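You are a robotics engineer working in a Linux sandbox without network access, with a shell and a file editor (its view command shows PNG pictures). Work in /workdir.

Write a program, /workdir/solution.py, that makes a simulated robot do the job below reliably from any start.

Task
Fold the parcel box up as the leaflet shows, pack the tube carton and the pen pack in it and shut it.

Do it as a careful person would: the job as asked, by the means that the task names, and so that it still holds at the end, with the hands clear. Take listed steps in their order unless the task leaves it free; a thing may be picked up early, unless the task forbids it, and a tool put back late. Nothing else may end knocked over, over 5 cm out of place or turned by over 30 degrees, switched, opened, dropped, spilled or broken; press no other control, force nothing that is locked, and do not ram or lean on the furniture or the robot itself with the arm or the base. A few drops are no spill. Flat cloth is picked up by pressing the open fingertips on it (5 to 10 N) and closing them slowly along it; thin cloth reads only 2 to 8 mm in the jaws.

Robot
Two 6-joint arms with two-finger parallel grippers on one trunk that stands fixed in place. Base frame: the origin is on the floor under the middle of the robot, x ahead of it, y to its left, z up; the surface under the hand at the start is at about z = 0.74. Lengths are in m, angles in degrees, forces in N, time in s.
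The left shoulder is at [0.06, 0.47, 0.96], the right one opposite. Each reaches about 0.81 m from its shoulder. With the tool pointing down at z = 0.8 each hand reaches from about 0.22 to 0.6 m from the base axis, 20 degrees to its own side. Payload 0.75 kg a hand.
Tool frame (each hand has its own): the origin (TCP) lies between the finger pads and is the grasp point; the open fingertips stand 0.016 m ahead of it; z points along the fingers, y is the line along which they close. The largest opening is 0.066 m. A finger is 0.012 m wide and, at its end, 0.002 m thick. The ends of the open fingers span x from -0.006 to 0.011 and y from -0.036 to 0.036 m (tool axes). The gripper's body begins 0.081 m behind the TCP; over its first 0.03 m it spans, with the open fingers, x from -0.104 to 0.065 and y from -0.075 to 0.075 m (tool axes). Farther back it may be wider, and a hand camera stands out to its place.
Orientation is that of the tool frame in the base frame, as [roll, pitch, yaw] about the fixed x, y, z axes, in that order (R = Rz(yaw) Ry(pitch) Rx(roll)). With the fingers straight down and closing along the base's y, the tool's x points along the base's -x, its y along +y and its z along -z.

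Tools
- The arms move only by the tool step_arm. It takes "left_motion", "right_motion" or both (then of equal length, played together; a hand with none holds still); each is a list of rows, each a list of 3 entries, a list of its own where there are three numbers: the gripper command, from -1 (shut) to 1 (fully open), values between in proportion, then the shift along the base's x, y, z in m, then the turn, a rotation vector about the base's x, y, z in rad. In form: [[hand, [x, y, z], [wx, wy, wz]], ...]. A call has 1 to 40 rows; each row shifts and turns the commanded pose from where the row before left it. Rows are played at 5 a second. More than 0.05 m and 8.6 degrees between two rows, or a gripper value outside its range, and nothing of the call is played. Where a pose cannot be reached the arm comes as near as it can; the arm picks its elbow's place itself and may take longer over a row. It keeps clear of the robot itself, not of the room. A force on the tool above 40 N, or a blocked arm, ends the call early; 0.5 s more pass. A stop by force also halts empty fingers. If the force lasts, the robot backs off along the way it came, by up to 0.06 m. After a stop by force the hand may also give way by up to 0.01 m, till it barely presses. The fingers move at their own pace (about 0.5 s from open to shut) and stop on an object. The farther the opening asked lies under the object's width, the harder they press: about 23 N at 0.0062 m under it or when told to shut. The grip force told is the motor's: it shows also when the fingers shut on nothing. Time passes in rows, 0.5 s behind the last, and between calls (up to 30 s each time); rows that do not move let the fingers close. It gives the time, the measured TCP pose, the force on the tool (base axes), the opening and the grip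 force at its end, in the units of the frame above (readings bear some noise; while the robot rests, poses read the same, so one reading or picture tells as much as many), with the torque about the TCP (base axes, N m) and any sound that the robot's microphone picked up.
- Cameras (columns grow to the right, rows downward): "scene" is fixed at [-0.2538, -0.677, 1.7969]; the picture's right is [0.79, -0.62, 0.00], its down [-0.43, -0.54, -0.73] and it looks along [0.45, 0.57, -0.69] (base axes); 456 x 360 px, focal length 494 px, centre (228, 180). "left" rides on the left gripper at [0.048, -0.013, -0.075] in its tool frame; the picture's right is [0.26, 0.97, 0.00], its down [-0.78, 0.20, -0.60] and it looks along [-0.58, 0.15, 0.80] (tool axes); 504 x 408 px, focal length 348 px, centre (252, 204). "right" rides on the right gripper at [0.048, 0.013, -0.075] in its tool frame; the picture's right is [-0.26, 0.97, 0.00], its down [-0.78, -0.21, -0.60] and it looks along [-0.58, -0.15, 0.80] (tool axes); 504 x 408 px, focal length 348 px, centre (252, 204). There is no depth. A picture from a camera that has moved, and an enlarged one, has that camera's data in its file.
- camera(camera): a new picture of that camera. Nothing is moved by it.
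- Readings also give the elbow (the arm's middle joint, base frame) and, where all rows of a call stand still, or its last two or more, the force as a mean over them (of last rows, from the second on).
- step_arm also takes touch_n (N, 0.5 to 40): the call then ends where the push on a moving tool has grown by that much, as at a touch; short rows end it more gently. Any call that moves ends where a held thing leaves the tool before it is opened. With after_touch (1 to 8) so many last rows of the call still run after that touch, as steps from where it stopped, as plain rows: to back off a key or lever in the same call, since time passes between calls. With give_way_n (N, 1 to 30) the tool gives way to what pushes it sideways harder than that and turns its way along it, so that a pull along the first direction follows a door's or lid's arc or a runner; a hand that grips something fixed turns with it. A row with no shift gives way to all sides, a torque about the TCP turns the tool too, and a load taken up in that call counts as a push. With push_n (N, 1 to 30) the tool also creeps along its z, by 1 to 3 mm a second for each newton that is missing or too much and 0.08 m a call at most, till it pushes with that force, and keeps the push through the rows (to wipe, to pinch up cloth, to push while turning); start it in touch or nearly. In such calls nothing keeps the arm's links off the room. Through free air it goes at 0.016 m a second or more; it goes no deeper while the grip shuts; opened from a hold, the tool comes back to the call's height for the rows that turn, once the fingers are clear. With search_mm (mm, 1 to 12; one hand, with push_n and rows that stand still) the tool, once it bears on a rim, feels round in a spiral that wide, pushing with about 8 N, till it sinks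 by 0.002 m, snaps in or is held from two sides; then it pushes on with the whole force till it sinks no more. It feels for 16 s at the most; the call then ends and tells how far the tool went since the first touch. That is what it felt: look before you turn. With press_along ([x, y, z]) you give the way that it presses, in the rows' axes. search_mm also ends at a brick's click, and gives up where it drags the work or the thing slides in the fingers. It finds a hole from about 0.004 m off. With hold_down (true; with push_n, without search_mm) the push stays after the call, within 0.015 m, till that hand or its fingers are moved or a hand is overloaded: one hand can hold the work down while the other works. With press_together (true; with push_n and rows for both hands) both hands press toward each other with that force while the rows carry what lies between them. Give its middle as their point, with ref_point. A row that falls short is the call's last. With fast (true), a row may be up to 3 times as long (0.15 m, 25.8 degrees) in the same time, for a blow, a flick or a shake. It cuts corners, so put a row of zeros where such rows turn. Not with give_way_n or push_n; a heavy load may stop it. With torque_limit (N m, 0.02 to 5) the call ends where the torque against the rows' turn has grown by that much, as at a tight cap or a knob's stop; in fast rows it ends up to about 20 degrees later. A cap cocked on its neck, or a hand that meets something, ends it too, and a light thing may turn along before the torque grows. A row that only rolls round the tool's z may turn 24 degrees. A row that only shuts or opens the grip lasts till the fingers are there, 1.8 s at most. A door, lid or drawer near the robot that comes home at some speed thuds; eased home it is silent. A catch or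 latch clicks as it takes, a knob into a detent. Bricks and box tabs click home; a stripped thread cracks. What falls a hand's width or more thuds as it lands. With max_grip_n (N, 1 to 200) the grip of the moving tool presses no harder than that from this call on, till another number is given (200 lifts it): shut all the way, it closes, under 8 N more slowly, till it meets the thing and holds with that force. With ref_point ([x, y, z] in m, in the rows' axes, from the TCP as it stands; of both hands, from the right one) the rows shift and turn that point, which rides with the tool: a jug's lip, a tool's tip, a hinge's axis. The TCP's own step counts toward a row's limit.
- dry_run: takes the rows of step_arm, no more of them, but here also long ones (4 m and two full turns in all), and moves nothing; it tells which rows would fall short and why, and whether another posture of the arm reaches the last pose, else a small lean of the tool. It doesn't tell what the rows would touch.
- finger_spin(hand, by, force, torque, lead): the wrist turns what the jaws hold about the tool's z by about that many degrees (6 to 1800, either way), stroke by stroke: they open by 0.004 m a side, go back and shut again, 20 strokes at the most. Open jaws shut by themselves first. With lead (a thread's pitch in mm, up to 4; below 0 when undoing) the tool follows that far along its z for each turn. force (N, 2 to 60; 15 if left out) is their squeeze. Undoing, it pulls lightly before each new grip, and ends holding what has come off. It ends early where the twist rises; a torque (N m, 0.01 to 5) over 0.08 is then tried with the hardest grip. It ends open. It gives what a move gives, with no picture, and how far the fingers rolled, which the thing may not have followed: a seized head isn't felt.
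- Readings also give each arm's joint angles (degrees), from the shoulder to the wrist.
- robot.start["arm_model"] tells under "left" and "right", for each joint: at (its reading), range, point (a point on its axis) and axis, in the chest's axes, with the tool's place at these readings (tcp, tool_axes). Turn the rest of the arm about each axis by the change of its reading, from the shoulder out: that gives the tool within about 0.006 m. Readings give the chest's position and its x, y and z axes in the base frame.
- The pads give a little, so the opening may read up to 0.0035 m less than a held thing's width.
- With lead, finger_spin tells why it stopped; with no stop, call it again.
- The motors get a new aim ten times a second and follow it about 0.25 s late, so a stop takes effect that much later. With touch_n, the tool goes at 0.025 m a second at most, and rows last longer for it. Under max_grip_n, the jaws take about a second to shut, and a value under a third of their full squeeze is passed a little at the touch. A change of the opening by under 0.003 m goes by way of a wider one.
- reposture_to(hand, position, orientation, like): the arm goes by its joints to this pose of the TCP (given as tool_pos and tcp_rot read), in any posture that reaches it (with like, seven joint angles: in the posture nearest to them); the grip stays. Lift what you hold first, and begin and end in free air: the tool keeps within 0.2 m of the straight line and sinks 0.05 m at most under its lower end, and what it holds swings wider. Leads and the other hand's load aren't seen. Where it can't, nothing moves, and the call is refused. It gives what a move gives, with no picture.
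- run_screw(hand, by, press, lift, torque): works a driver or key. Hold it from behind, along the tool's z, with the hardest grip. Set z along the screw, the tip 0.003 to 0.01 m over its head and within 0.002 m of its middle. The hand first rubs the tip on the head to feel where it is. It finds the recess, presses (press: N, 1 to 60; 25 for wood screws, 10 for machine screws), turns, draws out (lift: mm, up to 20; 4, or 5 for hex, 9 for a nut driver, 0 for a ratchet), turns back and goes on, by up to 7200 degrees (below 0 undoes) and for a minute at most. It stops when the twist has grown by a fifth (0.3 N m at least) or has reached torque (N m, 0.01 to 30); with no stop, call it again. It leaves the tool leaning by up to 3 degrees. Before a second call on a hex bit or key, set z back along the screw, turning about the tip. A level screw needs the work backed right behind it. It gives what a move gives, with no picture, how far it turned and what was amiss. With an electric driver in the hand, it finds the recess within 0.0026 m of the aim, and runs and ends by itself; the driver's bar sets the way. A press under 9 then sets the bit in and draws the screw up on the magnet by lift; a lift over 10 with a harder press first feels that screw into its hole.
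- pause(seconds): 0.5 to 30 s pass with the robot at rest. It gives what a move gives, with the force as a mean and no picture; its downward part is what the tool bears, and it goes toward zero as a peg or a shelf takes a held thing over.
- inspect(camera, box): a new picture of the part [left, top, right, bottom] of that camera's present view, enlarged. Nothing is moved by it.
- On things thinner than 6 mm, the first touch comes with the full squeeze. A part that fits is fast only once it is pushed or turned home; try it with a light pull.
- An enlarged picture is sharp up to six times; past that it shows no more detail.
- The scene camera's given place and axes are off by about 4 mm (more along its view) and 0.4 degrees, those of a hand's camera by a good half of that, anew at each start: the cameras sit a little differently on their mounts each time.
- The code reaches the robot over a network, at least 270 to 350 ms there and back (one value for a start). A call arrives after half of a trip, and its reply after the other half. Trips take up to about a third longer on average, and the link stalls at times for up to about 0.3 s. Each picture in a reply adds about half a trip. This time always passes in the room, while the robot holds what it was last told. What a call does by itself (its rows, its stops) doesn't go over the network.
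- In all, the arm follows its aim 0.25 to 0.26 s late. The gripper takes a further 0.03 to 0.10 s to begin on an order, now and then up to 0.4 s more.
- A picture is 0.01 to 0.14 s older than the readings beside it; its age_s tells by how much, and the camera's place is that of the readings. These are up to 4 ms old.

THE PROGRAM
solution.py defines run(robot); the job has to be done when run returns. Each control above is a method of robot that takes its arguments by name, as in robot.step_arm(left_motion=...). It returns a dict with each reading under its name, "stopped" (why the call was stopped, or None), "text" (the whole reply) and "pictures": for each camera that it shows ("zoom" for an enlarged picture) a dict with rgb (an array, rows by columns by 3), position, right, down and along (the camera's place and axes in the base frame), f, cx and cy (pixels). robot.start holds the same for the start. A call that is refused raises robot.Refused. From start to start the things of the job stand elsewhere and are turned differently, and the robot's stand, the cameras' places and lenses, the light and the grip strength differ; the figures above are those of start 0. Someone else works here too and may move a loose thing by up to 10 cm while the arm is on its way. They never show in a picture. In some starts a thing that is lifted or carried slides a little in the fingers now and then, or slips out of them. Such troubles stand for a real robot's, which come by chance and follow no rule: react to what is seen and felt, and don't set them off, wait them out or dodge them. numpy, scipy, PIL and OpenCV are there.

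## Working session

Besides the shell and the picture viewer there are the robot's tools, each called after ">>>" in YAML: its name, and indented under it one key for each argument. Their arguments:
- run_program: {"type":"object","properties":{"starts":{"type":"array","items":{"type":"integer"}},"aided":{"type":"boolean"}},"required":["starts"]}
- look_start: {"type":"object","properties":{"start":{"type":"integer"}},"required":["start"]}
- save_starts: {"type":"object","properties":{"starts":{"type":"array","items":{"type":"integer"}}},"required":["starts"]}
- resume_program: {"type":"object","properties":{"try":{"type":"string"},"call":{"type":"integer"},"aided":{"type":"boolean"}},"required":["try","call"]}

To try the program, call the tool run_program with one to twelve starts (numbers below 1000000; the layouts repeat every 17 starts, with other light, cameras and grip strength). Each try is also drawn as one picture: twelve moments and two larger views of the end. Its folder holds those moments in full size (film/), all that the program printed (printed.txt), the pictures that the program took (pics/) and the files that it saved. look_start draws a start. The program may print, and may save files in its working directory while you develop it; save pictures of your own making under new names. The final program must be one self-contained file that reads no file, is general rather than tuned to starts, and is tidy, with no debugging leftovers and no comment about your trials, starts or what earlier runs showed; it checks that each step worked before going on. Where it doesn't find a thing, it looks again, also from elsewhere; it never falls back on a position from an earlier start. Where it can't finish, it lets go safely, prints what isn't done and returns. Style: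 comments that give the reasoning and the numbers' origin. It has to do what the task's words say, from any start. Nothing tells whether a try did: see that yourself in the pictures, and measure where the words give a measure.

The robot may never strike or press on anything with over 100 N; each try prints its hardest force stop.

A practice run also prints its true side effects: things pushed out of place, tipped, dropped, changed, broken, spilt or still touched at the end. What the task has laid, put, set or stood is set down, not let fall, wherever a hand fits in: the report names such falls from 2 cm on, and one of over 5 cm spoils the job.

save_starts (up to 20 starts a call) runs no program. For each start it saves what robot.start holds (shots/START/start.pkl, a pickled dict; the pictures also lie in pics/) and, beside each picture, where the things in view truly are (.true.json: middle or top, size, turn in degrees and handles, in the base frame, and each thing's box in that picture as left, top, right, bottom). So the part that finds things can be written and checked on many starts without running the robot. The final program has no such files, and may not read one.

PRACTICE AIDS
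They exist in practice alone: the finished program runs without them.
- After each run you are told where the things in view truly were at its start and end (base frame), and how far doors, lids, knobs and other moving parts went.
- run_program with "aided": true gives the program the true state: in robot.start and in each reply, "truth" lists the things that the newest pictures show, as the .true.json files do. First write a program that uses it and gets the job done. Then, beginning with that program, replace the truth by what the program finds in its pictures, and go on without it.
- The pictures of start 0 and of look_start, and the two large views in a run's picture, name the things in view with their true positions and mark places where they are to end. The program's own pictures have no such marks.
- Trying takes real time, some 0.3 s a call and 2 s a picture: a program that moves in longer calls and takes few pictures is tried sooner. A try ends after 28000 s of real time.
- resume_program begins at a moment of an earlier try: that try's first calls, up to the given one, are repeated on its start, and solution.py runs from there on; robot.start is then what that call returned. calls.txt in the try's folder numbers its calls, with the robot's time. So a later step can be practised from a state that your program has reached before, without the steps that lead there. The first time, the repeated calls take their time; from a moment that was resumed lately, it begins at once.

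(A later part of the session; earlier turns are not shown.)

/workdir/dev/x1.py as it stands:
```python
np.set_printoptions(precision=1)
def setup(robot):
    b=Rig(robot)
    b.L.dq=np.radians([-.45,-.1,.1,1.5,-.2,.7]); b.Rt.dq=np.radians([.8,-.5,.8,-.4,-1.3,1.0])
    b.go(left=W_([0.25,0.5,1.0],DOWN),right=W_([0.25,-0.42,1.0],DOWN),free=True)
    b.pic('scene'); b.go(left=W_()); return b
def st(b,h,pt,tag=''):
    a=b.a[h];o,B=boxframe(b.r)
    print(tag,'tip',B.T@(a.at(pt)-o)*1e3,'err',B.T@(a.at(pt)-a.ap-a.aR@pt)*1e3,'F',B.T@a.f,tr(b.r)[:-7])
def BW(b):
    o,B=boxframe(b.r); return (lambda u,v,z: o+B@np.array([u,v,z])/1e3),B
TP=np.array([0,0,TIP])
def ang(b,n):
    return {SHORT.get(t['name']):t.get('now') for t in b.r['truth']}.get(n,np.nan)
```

```bash
cd /workdir && cat src/core.py src/box.py
```

```text
import math

import cv2
import numpy as np
from scipy.spatial.transform import Rotation

TABLE = 0.74
UP = np.array([0.0, 0.0, 1.0])


class Trouble(Exception):
    """A step did not work; the message says which."""


def turn(vector):
    return Rotation.from_rotvec(vector).as_matrix()


def turn_vector(matrix):
    return Rotation.from_matrix(matrix).as_rotvec()


def unit(vector):
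    return np.asarray(vector, float) / np.linalg.norm(vector)


def sin(degrees):
    return math.sin(math.radians(degrees))


def cos(degrees):
    return math.cos(math.radians(degrees))


def tool_axes(along, side):
    """The tool's orientation: fingers along `along`, camera toward `side`."""
    z = unit(along)
    x = unit(side - z * np.dot(side, z))
    return np.stack([x, np.cross(z, x), z], 1)


# ---------------------------------------------------------------------------
# The arms
# ---------------------------------------------------------------------------

# Link lengths as in robot.start["arm_model"]. The upper arm has a 60 mm dog-leg.
UPPER_ARM, DOG_LEG, FOREARM, WRIST_TO_TCP = 0.30594, math.atan2(0.06, 0.3), 0.300, 0.1997
SHOULDER = {"left": np.array([0.06, 0.47, 0.96]), "right": np.array([0.06, -0.47, 0.96])}
JOINT_RANGE = np.radians([[-173, 173], [-102, 68], [4, 176], [-173, 173], [-103, 124], [-173, 173]])
WRIST_TO_TOOL = np.array([[0, 0, 1.0], [0, 1, 0], [-1, 0, 0]])
TIP = 0.016         # the fingertips stand this far ahead of the TCP
WIDEST = 0.066
# Measured on the arms: how far each joint trails its aim through friction, and
# its stiffness in N m/rad.
DEAD_BAND = np.radians([0.15, 0.7, 0.45, 0.2, 0.35, 0.3])
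STIFFNESS = np.array([73.0, 200, 220, 60, 120, 20])


def rot_x(a):
    c, s = math.cos(a), math.sin(a)
    return np.array([[1, 0, 0], [0, c, -s], [0, s, c]])


def rot_y(a):
    c, s = math.cos(a), math.sin(a)
    return np.array([[c, 0, s], [0, 1, 0], [-s, 0, c]])


def rot_z(a):
    c, s = math.cos(a), math.sin(a)
    return np.array([[c, -s, 0], [s, c, 0], [0, 0, 1]])


def forward(name, q, jacobian=False):
    """TCP position and orientation (and the Jacobian) for six joint angles."""
    waist = rot_z(q[0])
    elbow = SHOULDER[name] + waist @ rot_y(q[1] + DOG_LEG) @ [0, 0, UPPER_ARM]
    fore = waist @ rot_y(q[1] + q[2] - math.pi / 2)
    wrist = elbow + fore[:, 0] * FOREARM
    rolled = fore @ rot_x(q[3])
    R = rolled @ rot_y(q[4]) @ rot_x(q[5]) @ WRIST_TO_TOOL
    p = wrist + R[:, 2] * WRIST_TO_TCP
    if not jacobian:
        return p, R
    axes = np.array([UP, waist[:, 1], waist[:, 1], fore[:, 0], rolled[:, 1], R[:, 2]])
    pivots = np.array([SHOULDER[name], SHOULDER[name], elbow, wrist, wrist, wrist])
    return np.vstack([np.cross(axes, p - pivots).T, axes.T])


def inverse(name, p, R):
    """Joint angles for a TCP pose, elbow up and wrist bent down; None if out of range."""
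    d = p - R[:, 2] * WRIST_TO_TCP - SHOULDER[name]
    out, reach = math.hypot(d[0], d[1]), np.linalg.norm(d)
    if not 0.15 < reach < UPPER_ARM + FOREARM - 0.002:
        return None
    upper = math.atan2(out, d[2]) - math.acos(
        (UPPER_ARM ** 2 + reach ** 2 - FOREARM ** 2) / (2 * UPPER_ARM * reach))
    waist = math.atan2(d[1], d[0])
    pitch = math.atan2(UPPER_ARM * math.cos(upper) - d[2], out - UPPER_ARM * math.sin(upper))
    M = (rot_z(waist) @ rot_y(pitch)).T @ R @ WRIST_TO_TOOL.T
    q = np.array([waist, upper - DOG_LEG, pitch + math.pi / 2 - upper + DOG_LEG,
                  math.atan2(M[1, 0], -M[2, 0]), math.acos(np.clip(M[0, 0], -1, 1)),
                  math.atan2(M[0, 1], M[0, 2])])
    return q if ((JOINT_RANGE[:, 0] < q) & (q < JOINT_RANGE[:, 1])).all() else None


class Way:
    """A waypoint; what is left out stays as it was.

    `point` is where the middle between the fingertips goes or, with `finger`
    (a direction), the inner edge of the fingertip on that side. `push` is the
    force that the hand is to exert there.
    """

    def __init__(self, point=None, R=None, opening=None, push=None, finger=None, rows=None):
        self.point, self.R, self.opening = point, R, opening
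        self.push, self.finger, self.rows = push, finger, rows


def tip_offset(R, opening, finger):
    """From the TCP to the fingertip that a Way names, in the base frame."""
    side = 0 if finger is None else np.sign(R[:, 1] @ finger)
    return R @ [0, side * max(opening, 0) / 2, TIP]


class Arm:
    """One arm: turns wanted true poses and forces into rows for step_arm.

    Three things stand between command and fingertip. The joints read a little
    wrong (`offsets`, found with the hand camera). They sag (`sag`, learned
    whenever the hand rests in free air). And they trail and give like springs
    with friction, which is added to the command beforehand; that is also how
    the hand is made to push with a given force.
    """

    def __init__(self, name, reading):
        self.name = name
        self.offsets = np.zeros(6)
        self.sag = np.zeros(6)
        self.drag = np.zeros(6)     # the way each joint last moved, -1 to 1
        self.read(reading)
        self.opening = self.sent_opening = self.width
        self.restart()

    def read(self, reading):
        name = self.name
        self.read_p = np.array(reading[name + "_tool_pos"])
        self.read_R = Rotation.from_euler("xyz", reading[name + "_tcp_rot"], degrees=True).as_matrix()
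        q = np.radians(reading[name + "_joint angles"])[[0, 1, 3, 4, 5, 6]]
        self.q = q * [-1, 1, 1, -1, 1, -1] if name == "left" else q     # the left arm reads mirrored
        self.force = np.array(reading[name + "_ft_force"])
        self.width = reading[name + "_grip_width"]
        shift, twist = self.misreading(self.q)
        self.p, self.R = self.read_p + shift, twist @ self.read_R

    def misreading(self, q):
        p, R = forward(self.name, q)
        true_p, true_R = forward(self.name, q + self.offsets)
        return true_p - p, true_R @ R.T

    def restart(self):
        """Take the present pose as aim and command, as the robot does after a stop."""
        self.sent_p, self.sent_R = self.read_p.copy(), self.read_R.copy()
        self.aim_p, self.aim_R, self.push = self.p.copy(), self.R.copy(), np.zeros(3)
        self.want_p, self.want_R, self.want_q = self.read_p.copy(), self.read_R.copy(), self.q.copy()
        self.sag[:] = 0

    def tip(self, finger=None):
        return self.p + tip_offset(self.R, self.width, finger)

    def aimed_tip(self, finger=None):
        return self.aim_p + tip_offset(self.aim_R, self.opening, finger)

    def row(self, p, R, opening, push):
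        q = inverse(self.name, p, R)
        if q is None:
            raise Trouble(f"the {self.name} hand cannot reach {np.round(p, 3)}")
        self.aim_p, self.aim_R, self.opening, self.push = p, R, opening, push
        shift, twist = self.misreading(q)
        self.want_p, self.want_R = p - shift - self.sag[:3], turn(-self.sag[3:]) @ twist.T @ R
        want_q = inverse(self.name, self.want_p, self.want_R)
        if want_q is not None:
            self.drag = np.clip(self.drag + (want_q - self.want_q) / math.radians(0.1), -1, 1)
            self.want_q = want_q
        J = forward(self.name, q, jacobian=True)
        lead = J @ (DEAD_BAND * self.drag + J[:3].T @ push / STIFFNESS)
        sent_p, sent_R = self.want_p + lead[:3], turn(lead[3:]) @ self.want_R
        # The gripper makes steps under 3 mm by way of a wider opening, so they are saved up.
        if abs(opening - self.sent_opening) > 0.0032:
            self.sent_opening = opening
        row = [float(np.clip(2 * self.sent_opening / WIDEST - 1, -1, 1)),
               (sent_p - self.sent_p).tolist(), turn_vector(sent_R @ self.sent_R.T).tolist()]
        self.sent_p, self.sent_R = sent_p, sent_R
        return row

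    def rows(self, ways, step):
        """Rows through the waypoints, `step` metres, 6 degrees and 4 N a row at most."""
        rows = []
        for way in ways:
            R0, opening0, push0 = self.aim_R, self.opening, self.push
            point0 = self.aimed_tip(way.finger)
            point = point0 if way.point is None else np.asarray(way.point, float)
            twist = np.zeros(3) if way.R is None else turn_vector(way.R @ R0.T)
            opening = opening0 if way.opening is None else way.opening
            push = push0 if way.push is None else np.asarray(way.push, float)
            count = way.rows or math.ceil(max(1, np.linalg.norm(point - point0) / step,
                                              np.linalg.norm(twist) / math.radians(6),
                                              np.linalg.norm(push - push0) / 4))
            for part in np.arange(1, count + 1) / count:
                R, now = turn(twist * part) @ R0, opening0 + (opening - opening0) * part
                p = point0 + (point - point0) * part - tip_offset(R, now, way.finger)
                rows.append(self.row(p, R, now, push0 + (push - push0) * part))
        return rows

    def swing(self, way):
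        """Waypoints to `way` along a straight line in joint space, which keeps the wrist in range."""
        opening = self.opening if way.opening is None else way.opening
        goal = way.point - tip_offset(way.R, opening, way.finger)
        q0, q1 = inverse(self.name, self.aim_p, self.aim_R), inverse(self.name, goal, way.R)
        if q0 is None or q1 is None:
            raise Trouble(f"the {self.name} hand cannot reach {np.round(goal, 3)}")
        count = math.ceil(max(1, np.abs(q1 - q0).max() / 0.1))
        ways = []
        for part in np.arange(1, count + 1) / count:
            p, R = forward(self.name, q0 + (q1 - q0) * part)
            p[2] = max(p[2], min(self.aim_p[2], goal[2]))
            ways.append(Way(p + R[:, 2] * TIP, R, opening))
        return ways

    def learn_sag(self):
        self.sag = np.r_[self.read_p - self.want_p, turn_vector(self.read_R @ self.want_R.T)]


class Rig:
    """Both arms."""

    def __init__(self, robot):
        self.robot = robot
        self.arms = {name: Arm(name, robot.start) for name in SHOULDER}
        self.reply = robot.start

    def move(self, plans, step=0.03):
        """Play {arm: waypoints} together. Raises Trouble if the robot stops the call."""
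        saved = {arm: dict(vars(arm)) for arm in plans}
        try:
            rows = {arm: arm.rows([ways] if isinstance(ways, Way) else ways, step)
                    for arm, ways in plans.items()}
        except Trouble:
            for arm in plans:
                vars(arm).update(saved[arm])
            raise
        count = max(map(len, rows.values()))
        for own in rows.values():
            own += [[own[-1][0], [0, 0, 0], [0, 0, 0]]] * (count - len(own))
        for first in range(0, count, 40):
            self.reply = self.robot.step_arm(**{arm.name + "_motion": own[first:first + 40]
                                                for arm, own in rows.items()})
            for arm in self.arms.values():
                arm.read(self.reply)
            if self.reply["stopped"]:
                for arm in self.arms.values():
                    arm.restart()
                raise Trouble(self.reply["stopped"])

    def settle(self, *arms, within=0.0012):
        """In free air: learn the sag and close in on the aim."""
        for _ in range(3):
            for arm in arms:
                arm.learn_sag()
            off = [arm for arm in arms
                   if np.linalg.norm(arm.tip() - arm.aimed_tip()) > within
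                   or np.linalg.norm(turn_vector(arm.R @ arm.aim_R.T)) > 0.025]
            if not off:
                return
            self.move({arm: Way(rows=2) for arm in off})
            arms = off

    def travel(self, plans, height, within=0.0012):
        """Take {arm: waypoint} up to `height` above the table, across and down to the waypoint."""
        moves = {}
        for arm, way in plans.items():
            saved = dict(vars(arm))
            start = arm.aimed_tip()
            ways = [Way(push=np.zeros(3))] if arm.push.any() else []
            if start[2] < TABLE + height:
                ways.append(Way(np.r_[start[:2], TABLE + height]))
            try:
                arm.rows(ways, 0.03)
                above = np.r_[way.point[:2], max(way.point[2], TABLE + height)]
                ways += arm.swing(Way(above, way.R, way.opening, finger=way.finger))
            finally:
                vars(arm).update(saved)
            moves[arm] = ways + [Way(way.point, finger=way.finger)]
        self.move(moves)
        self.settle(*plans, within=within)

    def pause(self, seconds):
        self.reply = self.robot.pause(seconds=seconds)
        for arm in self.arms.values():
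            arm.read(self.reply)

    def picture(self, camera, box=None):
        reply = (self.robot.camera(camera=camera) if box is None
                 else self.robot.inspect(camera=camera, box=[int(round(x)) for x in box]))
        return next(iter(reply["pictures"].values()))


# ---------------------------------------------------------------------------
# The box
# ---------------------------------------------------------------------------

# The blank as measured in the cameras' pictures, in mm, in its own frame: the
# origin is on the table under the middle of the base, v points to the front
# wall and u to the side wall that is farther from the robot. Each panel has its
# parent, a point on its crease, the way it sticks out, and its outline.
CARD = 2.6


def _both(half):
    return half + [(-u, v) for u, v in reversed(half)]


PANELS = {
    "base": (None, None, None, _both([(91.3, 81.3), (91.3, -81.3)])),
    "front": ("base", (0, 81.3), (0, 1), _both([(92.8, 126.6), (92.8, 87), (91.3, 81.3)])),
    "top": ("front", (0, 126.6), (0, 1), _both([(88.5, 133.3), (88.7, 126.6)])),
    "inner": ("top", (0, 133.3), (0, 1), _both([(32, 176), (34, 179), (66, 179), (68, 176),
                                                (85.7, 176), (88.5, 133.3)])),
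    "back": ("base", (0, -81.3), (0, -1), _both([(91.2, -81.3), (91.2, -127.5)])),
    "lid": ("back", (0, -127.5), (0, -1), _both([(86.8, -127.5), (86.8, -279.5)])),
    "flap": ("lid", (0, -279.5), (0, -1), _both([(81.8, -279.5), (70.3, -316)])),
}
SIDE_NAME = {1: "far", -1: "near"}
for _s, _name in SIDE_NAME.items():
    for _part, _parent, _crease, _out, _outline in (
            ("side", "base", (91.3, 0), (1, 0), [(91.3, 78.5), (136.2, 78.5), (136.2, -79), (91.3, -79)]),
            ("front ear", _name + " side", (0, 78.5), (0, 1),
             [(94.5, 136.3), (124.3, 136.3), (134.5, 116.6), (134.5, 78.5), (94.5, 78.5)]),
            ("back ear", _name + " side", (0, -79), (0, -1),
             [(94.4, -79), (134.3, -79), (134.3, -111), (124.3, -130.7), (94.4, -130.7)]),
            ("wing", "lid", (86.8, 0), (1, 0),
             [(86.8, -133.5), (93.5, -135), (101.5, -140.5), (109, -148), (116.5, -159.5),
              (123.5, -173.7), (123.5, -258.7), (86.8, -272.6)])):
        PANELS[f"{_name} {_part}"] = (_parent, (_s * _crease[0], _crease[1]), (_s * _out[0], _out[1]),
                                      [(_s * u, v) for u, v in _outline][::_s])


class Box:
    """Where the blank lies and how far each crease is folded, in degrees."""

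    def __init__(self, x, y, heading):
        self.place = np.array([x, y, heading], float)   # heading: direction of v, in rad
        self.angle = {name: 0.0 for name in PANELS}

    def copy(self):
        other = Box(*self.place)
        other.angle = dict(self.angle)
        return other

    @property
    def flip(self):
        """1 if the front wall points to the robot's left, else -1; the work is then mirrored."""
        return 1 if math.sin(self.place[2]) > 0 else -1

    @property
    def axes(self):
        c, s = math.cos(self.place[2]), math.sin(self.place[2])
        return np.array([[s * self.flip, c, 0], [-c * self.flip, s, 0], [0, 0, 1]])

    def at(self, u, v, z):
        return np.r_[self.place[:2], TABLE] + self.axes @ [u, v, z] / 1000

    def along(self, u, v, z):
        return self.axes @ np.array([u, v, z], float)

    def local(self, point):
        return (point - np.r_[self.place[:2], TABLE]) @ self.axes * 1000

    def hand(self, lean_u, lean_v, camera):
        """Fingers down, the hand leaning toward +u and +v by so many degrees, its camera toward (u, v)."""
        up = self.along(math.tan(math.radians(lean_u)), math.tan(math.radians(lean_v)), 1)
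        return tool_axes(-up, self.along(*camera, 0))

    def frame(self, name):
        """(R, t): a point X of the flat blank is now at R X + t, in the box's frame."""
        parent, crease, out, _ = PANELS[name]
        if parent is None:
            return np.eye(3), np.zeros(3)
        R0, t0 = self.frame(parent)
        pivot = np.array([*crease, CARD / 2])
        a = math.radians(self.angle[name])
        R = rot_x(a * out[1]) if out[1] else rot_y(-a * out[0])
        return R0 @ R, R0 @ (pivot - R @ pivot) + t0

    def on(self, name, u, v, z=CARD / 2):
        """Where a point of the flat blank is now, in the base frame."""
        R, t = self.frame(name)
        return self.at(*(R @ [u, v, z] + t))

    def arc(self, name, angle, radius, along, gap=0.0):
        """A point `gap` mm off a panel's outer face, were the panel folded to `angle`.

        It lies `radius` from the crease, and at the flat blank's u or v = `along` on it.
        """
        parent, crease, out, _ = PANELS[name]
        R, t = self.frame(parent)
        pivot = np.array([along, crease[1], CARD / 2] if out[1] else [crease[0], along, CARD / 2])
        point = pivot + radius * (np.array([*out, 0]) * cos(angle) + UP * sin(angle))
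        return self.at(*(R @ point + t)) - self.normal(name, angle) * (CARD / 2 + gap) / 1000

    def normal(self, name, angle):
        """The way to push a panel that stands at `angle` to fold it farther."""
        parent, _, out, _ = PANELS[name]
        return self.axes @ self.frame(parent)[0] @ (UP * cos(angle) - np.array([*out, 0]) * sin(angle))
```

```bash
cd /workdir && cat src/fold.py src/dev.py src/x1.py
```

```text
# ---------------------------------------------------------------------------
# Folding
# ---------------------------------------------------------------------------

NO_PUSH = np.zeros(3)
HOLD_N = 18
PARK = {"left": np.array([0.25, 0.50, 0.98]), "right": np.array([0.25, -0.45, 0.98])}
DOWN = tool_axes(-UP, np.array([-1.0, 0, 0]))


def rest_angle(most):
    """Where a crease comes to rest after it was folded to `most` degrees (measured on the card)."""
    return max(0.69 * most - 14, 0)


class Folder:
    """The moves that fold the blank. One hand holds it down while the other works."""

    def __init__(self, rig, box):
        self.rig, self.box = rig, box

    def hand(self, side):
        """The hand at the front wall's end (1) or at the lid's end (-1) of the blank."""
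        return self.rig.arms["left" if side * self.box.flip > 0 else "right"]

    def park(self, *arms):
        self.rig.travel({arm: Way(PARK[arm.name], DOWN) for arm in arms}, 0.12, within=0.02)

    def press(self, arm, u, v):
        """From just above, set the shut fingertips on the card and bear down."""
        self.rig.move({arm: [Way(self.box.at(u, v, CARD + 5)), Way(push=-HOLD_N * UP), Way(rows=2)]}, 0.004)

    def release(self, arm):
        """Stop bearing down and lift the fingertips clear."""
        self.rig.move({arm: [Way(push=NO_PUSH), Way(arm.aimed_tip() + 0.012 * UP)]}, 0.01)

    def bend_ear(self, s):
        """Lift a flat front ear by friction on its cut end, so that it keeps a bend."""
        box, rig = self.box, self.rig
        arm, holder = self.hand(1), self.hand(-1)
        ear, out, hold = SIDE_NAME[s] + " front ear", box.along(0, 1, 0), (60 * s, 0)

        def at(angle, radius=58):
            return box.arc(ear, angle, radius, 109 * s) + 0.0017 * UP

        rig.travel({arm: Way(at(0, 68) + 0.01 * UP, box.hand(0, 10, (-1, 0)), 0.045, finger=out),
                    holder: Way(box.at(*hold, 16), box.hand(0, -42, (-1, 0)), 0)}, 0.08)
        self.press(holder, *hold)
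        rig.move({arm: [Way(at(0, 63), finger=out), Way(push=-6 * UP)]}, 0.003)
        rig.move({arm: [Way(push=-5 * out - 6 * UP), Way(at(0), finger=out),
                        Way(push=-14 * out - 6 * UP, rows=3), Way(push=-14 * out, rows=3)],
                  holder: [Way(rows=3), Way(push=7 * out - HOLD_N * UP, rows=4)]}, 0.003)
        self.tell("pushed", arm, holder)
        for angle in (14, 28, 42):
            radial = box.normal(ear, angle + 90)
            rig.move({arm: Way(at(angle), finger=out, push=14 * radial + 2 * box.normal(ear, angle))}, 0.002)
        rig.move({arm: [Way(push=NO_PUSH), Way(at(42, 70), finger=out)], holder: Way(push=-HOLD_N * UP, rows=4)}, 0.004)
        self.tell("let go", arm)
        self.release(holder)

    def scoop(self, arm, name, along, length, most):
        """Slip a fingertip under the raised edge of a panel and carry that edge up to `most` degrees."""
        box = self.box
        inward = box.normal(name, 90)

        def at(angle, radius):
            return box.arc(name, angle, radius, along) + 0.0017 * UP

        ways = [Way(at(0, length + 5), finger=-inward), Way(push=-3 * UP), Way(push=3 * inward - 3 * UP),
                Way(at(0, length - 2), finger=-inward), Way(push=9 * inward - 2 * UP)]
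        ways += [Way(at(angle, length - 2) - 0.006 * UP, finger=-inward, push=(10 - angle / 15) * inward)
                 for angle in range(20, most + 1, 10)]
        self.rig.move({arm: ways}, 0.003)

    def straighten_ear(self, arm, s):
        """With the side wall upright against the outer finger, sweep its front ear back with the inner one."""
        box = self.box
        out = box.along(s, 0, 0)

        def rolled(angle):
            outer = box.along(s * cos(angle), -sin(angle), 0)
            R = box.hand(0, 0, (-sin(angle), -s * cos(angle)))
            return Way(box.at(s * (93 + 10 * sin(angle)), 66, 31), R, 0.045, -8 * out, finger=outer)

        self.rig.move({arm: rolled(0)}, 0.003)
        self.tell("upright", arm)
        self.rig.move({arm: [rolled(angle) for angle in (15, 30, 45, 60, 72, 82)] + [Way(rows=2)]}, 0.003)
        self.tell("straight", arm)
        self.rig.move({arm: [rolled(angle) for angle in range(60, -1, -15)]}, 0.006)
        self.tell("straight", arm)

    def fold_over(self, arm, name, along, length, most):
        """Fold an upright panel on to `most` degrees and let it spring back."""
        box, rig = self.box, self.rig
        inward = box.normal(name, 90)
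        out = -inward

        def at(angle):
            return box.arc(name, angle, 0.73 * length, along) + 0.0017 * UP

        rig.move({arm: [Way(at(angle), finger=out, push=5 * box.normal(name, angle), opening=0.025)
                        for angle in np.linspace(90, most, 7)] + [Way(rows=2)]}, 0.004)
        rig.pause(8)
        self.tell("over", arm)
        box.angle[name] = rest_angle(most - 10)
        rig.move({arm: [Way(at(angle), finger=out, push=NO_PUSH) for angle in np.linspace(most, 70, 7)]
                       + [Way(at(70) + 0.04 * UP, finger=out)]}, 0.01)
        self.tell("up", arm)

    def drag(self, x, y, heading):
        """Slide the blank to a new place under the open fingertips of one hand."""
        box, rig = self.box, self.rig
        goal = box.copy()
        goal.place = np.array([x, y, heading])
        arm = self.hand(1)
        rig.travel({arm: Way(box.at(0, 40, 16), box.hand(0, 0, (-1, 0)), 0.06)}, 0.08)
        rig.move({arm: [Way(box.at(0, 40, CARD + 3)), Way(push=-8 * UP), Way(rows=2)]}, 0.004)
        self.tell("on", arm)
        friction = 3.5 * unit(goal.at(0, 40, 0) - box.at(0, 40, 0))
        rig.move({arm: [Way(push=friction - 8 * UP), Way(goal.at(0, 40, CARD + 3), goal.hand(0, 0, (-1, 0))),
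                        Way(push=-8 * UP, rows=2)]}, 0.008)
        self.tell("dragged", arm)
        rig.move({arm: [Way(push=NO_PUSH), Way(goal.at(0, 40, 30))]}, 0.01)
        box.place = goal.place

    def fold_side(self, s):
        box, rig = self.box, self.rig
        name = SIDE_NAME[s] + " side"
        arm, holder = self.hand(1), self.hand(-1)
        out = box.along(s, 0, 0)
        hold = (-35 * s, 20)
        self.bend_ear(s)
        rig.travel({arm: Way(box.at(147 * s, 89, 12), box.hand(12 * s, 0, (0, -s)), 0.06, finger=out),
                    holder: Way(box.at(*hold, 16), box.hand(0, -42, (-1, 0)))}, 0.06)
        self.press(holder, *hold)
        self.scoop(arm, name, 89, 43, 50)
        self.tell("by ear", arm)
        rig.move({arm: [Way(push=NO_PUSH), Way(box.at(147 * s, 89, 25), finger=out),
                        Way(box.at(147 * s, 62, 12), finger=out)]}, 0.008)
        self.tell("by ear", arm)
        self.scoop(arm, name, 62, 45, 70)
        self.tell("60", arm)
        self.straighten_ear(arm, s)
        self.fold_over(arm, name, 62, 45, 146)
        self.release(holder)

    def fold_ears(self, end):
        """Fold in both ears at the front (1) or the back (-1)."""
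        box, rig = self.box, self.rig
        arm, holder = self.hand(end), self.hand(-end)
        R, hold = box.hand(0, 30 * end, (-1, 0)), (0, -10 * end)
        for s in (-1, 1):
            name = f"{SIDE_NAME[s]} {'front' if end > 0 else 'back'} ear"

            def at(angle):
                gap = np.interp(angle, [0, 90, 145], [13, 3, 6.5])
                point = box.arc(name, angle, 33, 114 * s, gap)
                return np.r_[point[:2], TABLE + 0.026]

            start = min(box.angle[name], 0) - 25
            plans = {arm: Way(at(start), R, 0)}
            if s < 0:
                plans[holder] = Way(box.at(*hold, 16), box.hand(0, -36 * end, (-1, 0)), 0)
            rig.travel(plans, 0.07, within=0.002)
            if s < 0:
                self.press(holder, *hold)
            rig.move({arm: [Way(at(angle), push=2.5 * box.normal(name, angle)) for angle in np.linspace(start, 146, 14)]
                           + [Way(rows=2)]}, 0.007)
            rig.pause(3)
            self.tell(name, arm)
            box.angle[name] = 85
            rig.move({arm: [Way(at(angle), push=NO_PUSH) for angle in np.linspace(146, 62, 6)]}, 0.012)
            self.tell(name, arm)
        self.release(holder)

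    def bend_front(self):
        """Lift the blank by its near wall, lay a finger under the front wall and give that a bend."""
        box, rig = self.box, self.rig
        arm, holder = self.hand(1), self.hand(-1)
        out = box.along(0, 1, 0)
        grip = box.arc("near side", box.angle["near side"], 26, 10, -CARD / 2)
        rig.travel({holder: Way(grip, box.hand(-6, -15, (0, -1)), 0.025),
                    arm: Way(box.at(-45, 195, 10), box.hand(0, 54, (-1, 0)), WIDEST, finger=out)}, 0.08)
        rig.move({holder: [Way(opening=0, rows=1), Way(rows=3), Way(grip + 0.035 * UP)]}, 0.008)
        self.tell("lifted", holder, arm)
        self.snap("lifted")
        rig.move({arm: [Way(box.at(-45, 195, 4), finger=out), Way(box.at(-45, 158, 4), finger=out)]}, 0.008)
        rig.move({holder: [Way(grip + 0.008 * UP), Way(opening=0.025, rows=1), Way(rows=3), Way(grip + 0.04 * UP)]}, 0.008)
        self.tell("down", holder, arm)
        self.snap("down")
        rig.travel({holder: Way(box.at(-40, -15, 20), box.hand(0, -42, (-1, 0)), 0)}, 0.07)
        self.press(holder, -40, -15)
        self.tell("held", holder, arm)
        rig.move({arm: [Way(box.arc("front", angle, 78, -45), finger=out, push=4 * box.normal("front", angle))
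                        for angle in range(10, 61, 10)]}, 0.006)
        self.tell("bent", arm)
        box.angle["front"] = 22
        rig.move({arm: [Way(box.arc("front", 20, 78, -45), finger=out, push=NO_PUSH),
                        Way(box.arc("front", 12, 125, -45), finger=out)]}, 0.012)
        self.tell("bent", arm)

    def roll_front(self):
        """Raise the front wall and roll its top and the inner wall over the ears."""
        box, rig = self.box, self.rig
        arm, holder = self.hand(1), self.hand(-1)
        out = box.along(0, 1, 0)
        rig.move({arm: [Way(box.arc("front", 10, 120, 20), box.hand(0, 42, (-1, 0)), 0)]}, 0.015)
        rig.settle(arm)
        rig.move({arm: [Way(box.arc("front", angle, 82, 20, 3), push=4 * box.normal("front", angle))
                        for angle in np.linspace(8, 90, 8)]}, 0.008)
        self.tell("front up", arm)
        box.angle["front"] = 90

        def claw(roll, lean, opening):
            box.angle["top"] = min(0.85 * roll, 90)
            inner = roll - box.angle["top"]
            point = box.arc("inner", inner, 33, 20, np.interp(roll, [60, 120], [2, 0]))
            if opening is None:
                opening = ((box.at(0, 82.6, 0) - point) @ out) / cos(lean)
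            push = np.interp(roll, [90, 170], [1, 0]) * 9 * box.normal("inner", inner)
            push -= np.interp(roll, [90, 150], [0, 6]) * out
            return Way(point, box.hand(0, lean, (-1, 0)), opening, push, finger=-out)

        rig.move({arm: [claw(roll, 42 - roll / 3, 0) for roll in (15, 30, 45, 60, 75, 90)],
                  holder: Way(push=4 * out - HOLD_N * UP)}, 0.004)
        self.tell("roll 90", arm)
        self.snap("roll 90")
        rig.move({arm: [claw(90, 3, 0), claw(90, 3, 0.056), Way(rows=2), claw(90, 24, 0.056), claw(90, 24, None)]}, 0.004)
        self.tell("claw", arm)
        for roll, lean in ((105, 16), (120, 8), (135, 0), (150, -4), (165, -6), (180, -6)):
            rig.move({arm: claw(roll, lean, None)}, 0.003)
            self.tell(f"roll {roll}", arm)
        self.snap("roll 180")
        rig.move({arm: [Way(opening=0, rows=1), Way(rows=5)]})
        self.tell("pinched", arm)
        box.angle["inner"] = 90
        rig.move({arm: [Way(opening=0.03, push=NO_PUSH), Way(rows=2), Way(box.at(20, 78, 70))],
                  holder: Way(push=-HOLD_N * UP)}, 0.01)
        self.tell("let go", arm)
        self.snap("let go")


import pickle
np.set_printoptions(precision=1,suppress=True,linewidth=200)
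LOG=[]
SH_={'near side':'NS','far side':'FS','near front ear':'NFE','far front ear':'FFE','near back ear':'NBE','far back ear':'FBE','front':'FW','top':'WT','inner':'IW','back':'BW','lid':'LID','near wing':'NW','far wing':'FaW','flap':'FL'}
def truth_box(reply,box=None):
    T={t['name']:t for t in reply.get('truth') or []}
    if 'parcel box' in T:
        t=T['parcel box']; place=[*t['centre'][:2],math.radians(t['yaw']-90)]
        if box is None: box=Box(*place)
        box.place=np.array(place)
    far,near=('left','right') if box.flip>0 else ('right','left')
    M={'front wall':'front','wall top':'top','inner wall':'inner','back wall':'back','lid':'lid','lid flap':'flap'}
    for a,b in((far,'far'),(near,'near')): M.update({a+' side':b+' side',a+' front ear':b+' front ear',a+' back ear':b+' back ear',a+' lid wing':b+' wing'})
    for k,n in M.items():
        if 'parcel box '+k in T: box.angle[n]=T['parcel box '+k]['now']
    return box
def state(box): return ' '.join(f"{SH_[n]}={a:.0f}" for n,a in box.angle.items() if not abs(a)<=1.5)+f" @{box.place[0]:.3f},{box.place[1]:.3f},{math.degrees(box.place[2]):.0f}"
class Spy:
    def __init__(s,robot): s.robot=robot; s.start=robot.start; s.Refused=robot.Refused; s.last=robot.start; s.n=0; s.tag=''
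    def __getattr__(s,k):
        f=getattr(s.robot,k)
        def g(**kw):
            r=f(**kw); s.n+=1
            if 'time' in r and 'left_tool_pos' in r: s.last=r
            e=dict(call=k,n=s.n,tag=s.tag,read={a:b for a,b in s.last.items() if a not in('pictures','truth')},truth=r.get('truth'),text=r['text'][:600])
            if k in('camera','inspect'): e.update(cam=kw['camera'],pic=list(r['pictures'].values())[0])
            if 'click' in r['text'] or 'thud' in r['text'] or 'crack' in r['text']:
                i=max(r['text'].find(w) for w in('click','thud','crack')); print('SOUND',s.n,r['text'][max(0,i-40):i+40].replace('\n',' '))
            LOG.append(e); return r
        return g
def save(): pickle.dump(LOG,open('log.pkl','wb'))
def snap(job,tag='',w=130):
    p=job.rig.robot.start['pictures'].get('scene') if job.rig.robot.start.get('pictures') else None
    if p is None or p['f']>900: p=getattr(job,'scene0',None) or job.rig.picture('scene')
    job.scene0=p
    d=job.box.at(0,-30,40)-np.array(p['position']); z=d@p['along']; u=p['cx']+p['f']*(d@p['right'])/z; v=p['cy']+p['f']*(d@p['down'])/z
    job.rig.robot.tag=tag; job.rig.picture('scene',[u-w/2,v-w*.395,u+w/2,v+w*.395])
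def tell(job,tag,*arms):
    if getattr(job,'quiet',0): return
    b=job.box.copy(); b.angle={n:(np.nan if a>1.5 else 0) for n,a in b.angle.items()}; b=truth_box(job.rig.reply,b)
    print(job.rig.robot.n,tag,state(b),*[f"{a.name[0]} {b.local(a.tip())} F{a.force@b.axes} w{a.width*1e3:.1f}" for a in arms])

OFFS={1:([-.45,-.1,.1,1.5,-.2,.7],[.8,-.5,.8,-.4,-1.3,1.0])}
def begin(robot,cls=None):
    spy=Spy(robot); rig=Rig(spy)
    for n,o in zip(('left','right'),OFFS[1]):
        a=rig.arms[n]; a.offsets=np.radians(o); a.read(robot.start); a.restart()
    J=(cls or Folder)(rig,None)
    J.tell=lambda tag,*a:tell(J,tag,*a)
    def look(tag=None):
        if tag: snap(J,tag)
        else: rig.picture('scene')
        rig.reply=spy.pause(seconds=0.5); J.box=truth_box(rig.reply,J.box)
    J.look=look; J.snap=lambda tag:snap(J,tag)
    J.item=lambda n:[t for t in rig.reply['truth'] if t['name']==n][0]
    return J
def shift_item(J,name,x,y):
    t=J.item(name); rig=J.rig; c=np.array(t['centre']); arm=rig.arms['left' if c[1]>0 else 'right']
    d=np.array([cos(t['yaw']),sin(t['yaw']),0]); d*=np.sign(d@(SHOULDER[arm.name]-c))
    rig.travel({arm:Way(np.r_[c[:2],TABLE+.03],tool_axes(-UP,d),.066)},.08)
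    rig.move({arm:[Way(np.r_[c[:2],TABLE+.005]),Way(opening=0,rows=1),Way(rows=3),Way(np.r_[c[:2],TABLE+.04])]},.01)
    rig.travel({arm:Way(np.array([x,y,TABLE+.02]),DOWN)},.04,within=.003)
    rig.move({arm:[Way([x,y,TABLE+.005]),Way(opening=.066,rows=1),Way(rows=3),Way([x,y,TABLE+.05])]},.01)
def run(robot):
    J=begin(robot); rig=J.rig
    try:
        J.look(); J.box.angle.update({'near side':74,'far side':79})
        J.fold_ears(1); J.fold_ears(-1); J.park(*J.rig.arms.values()); J.look('ears'); J.look(); J.tell('ears')
        J.bend_front(); J.look(); J.roll_front()
    finally: save()
```

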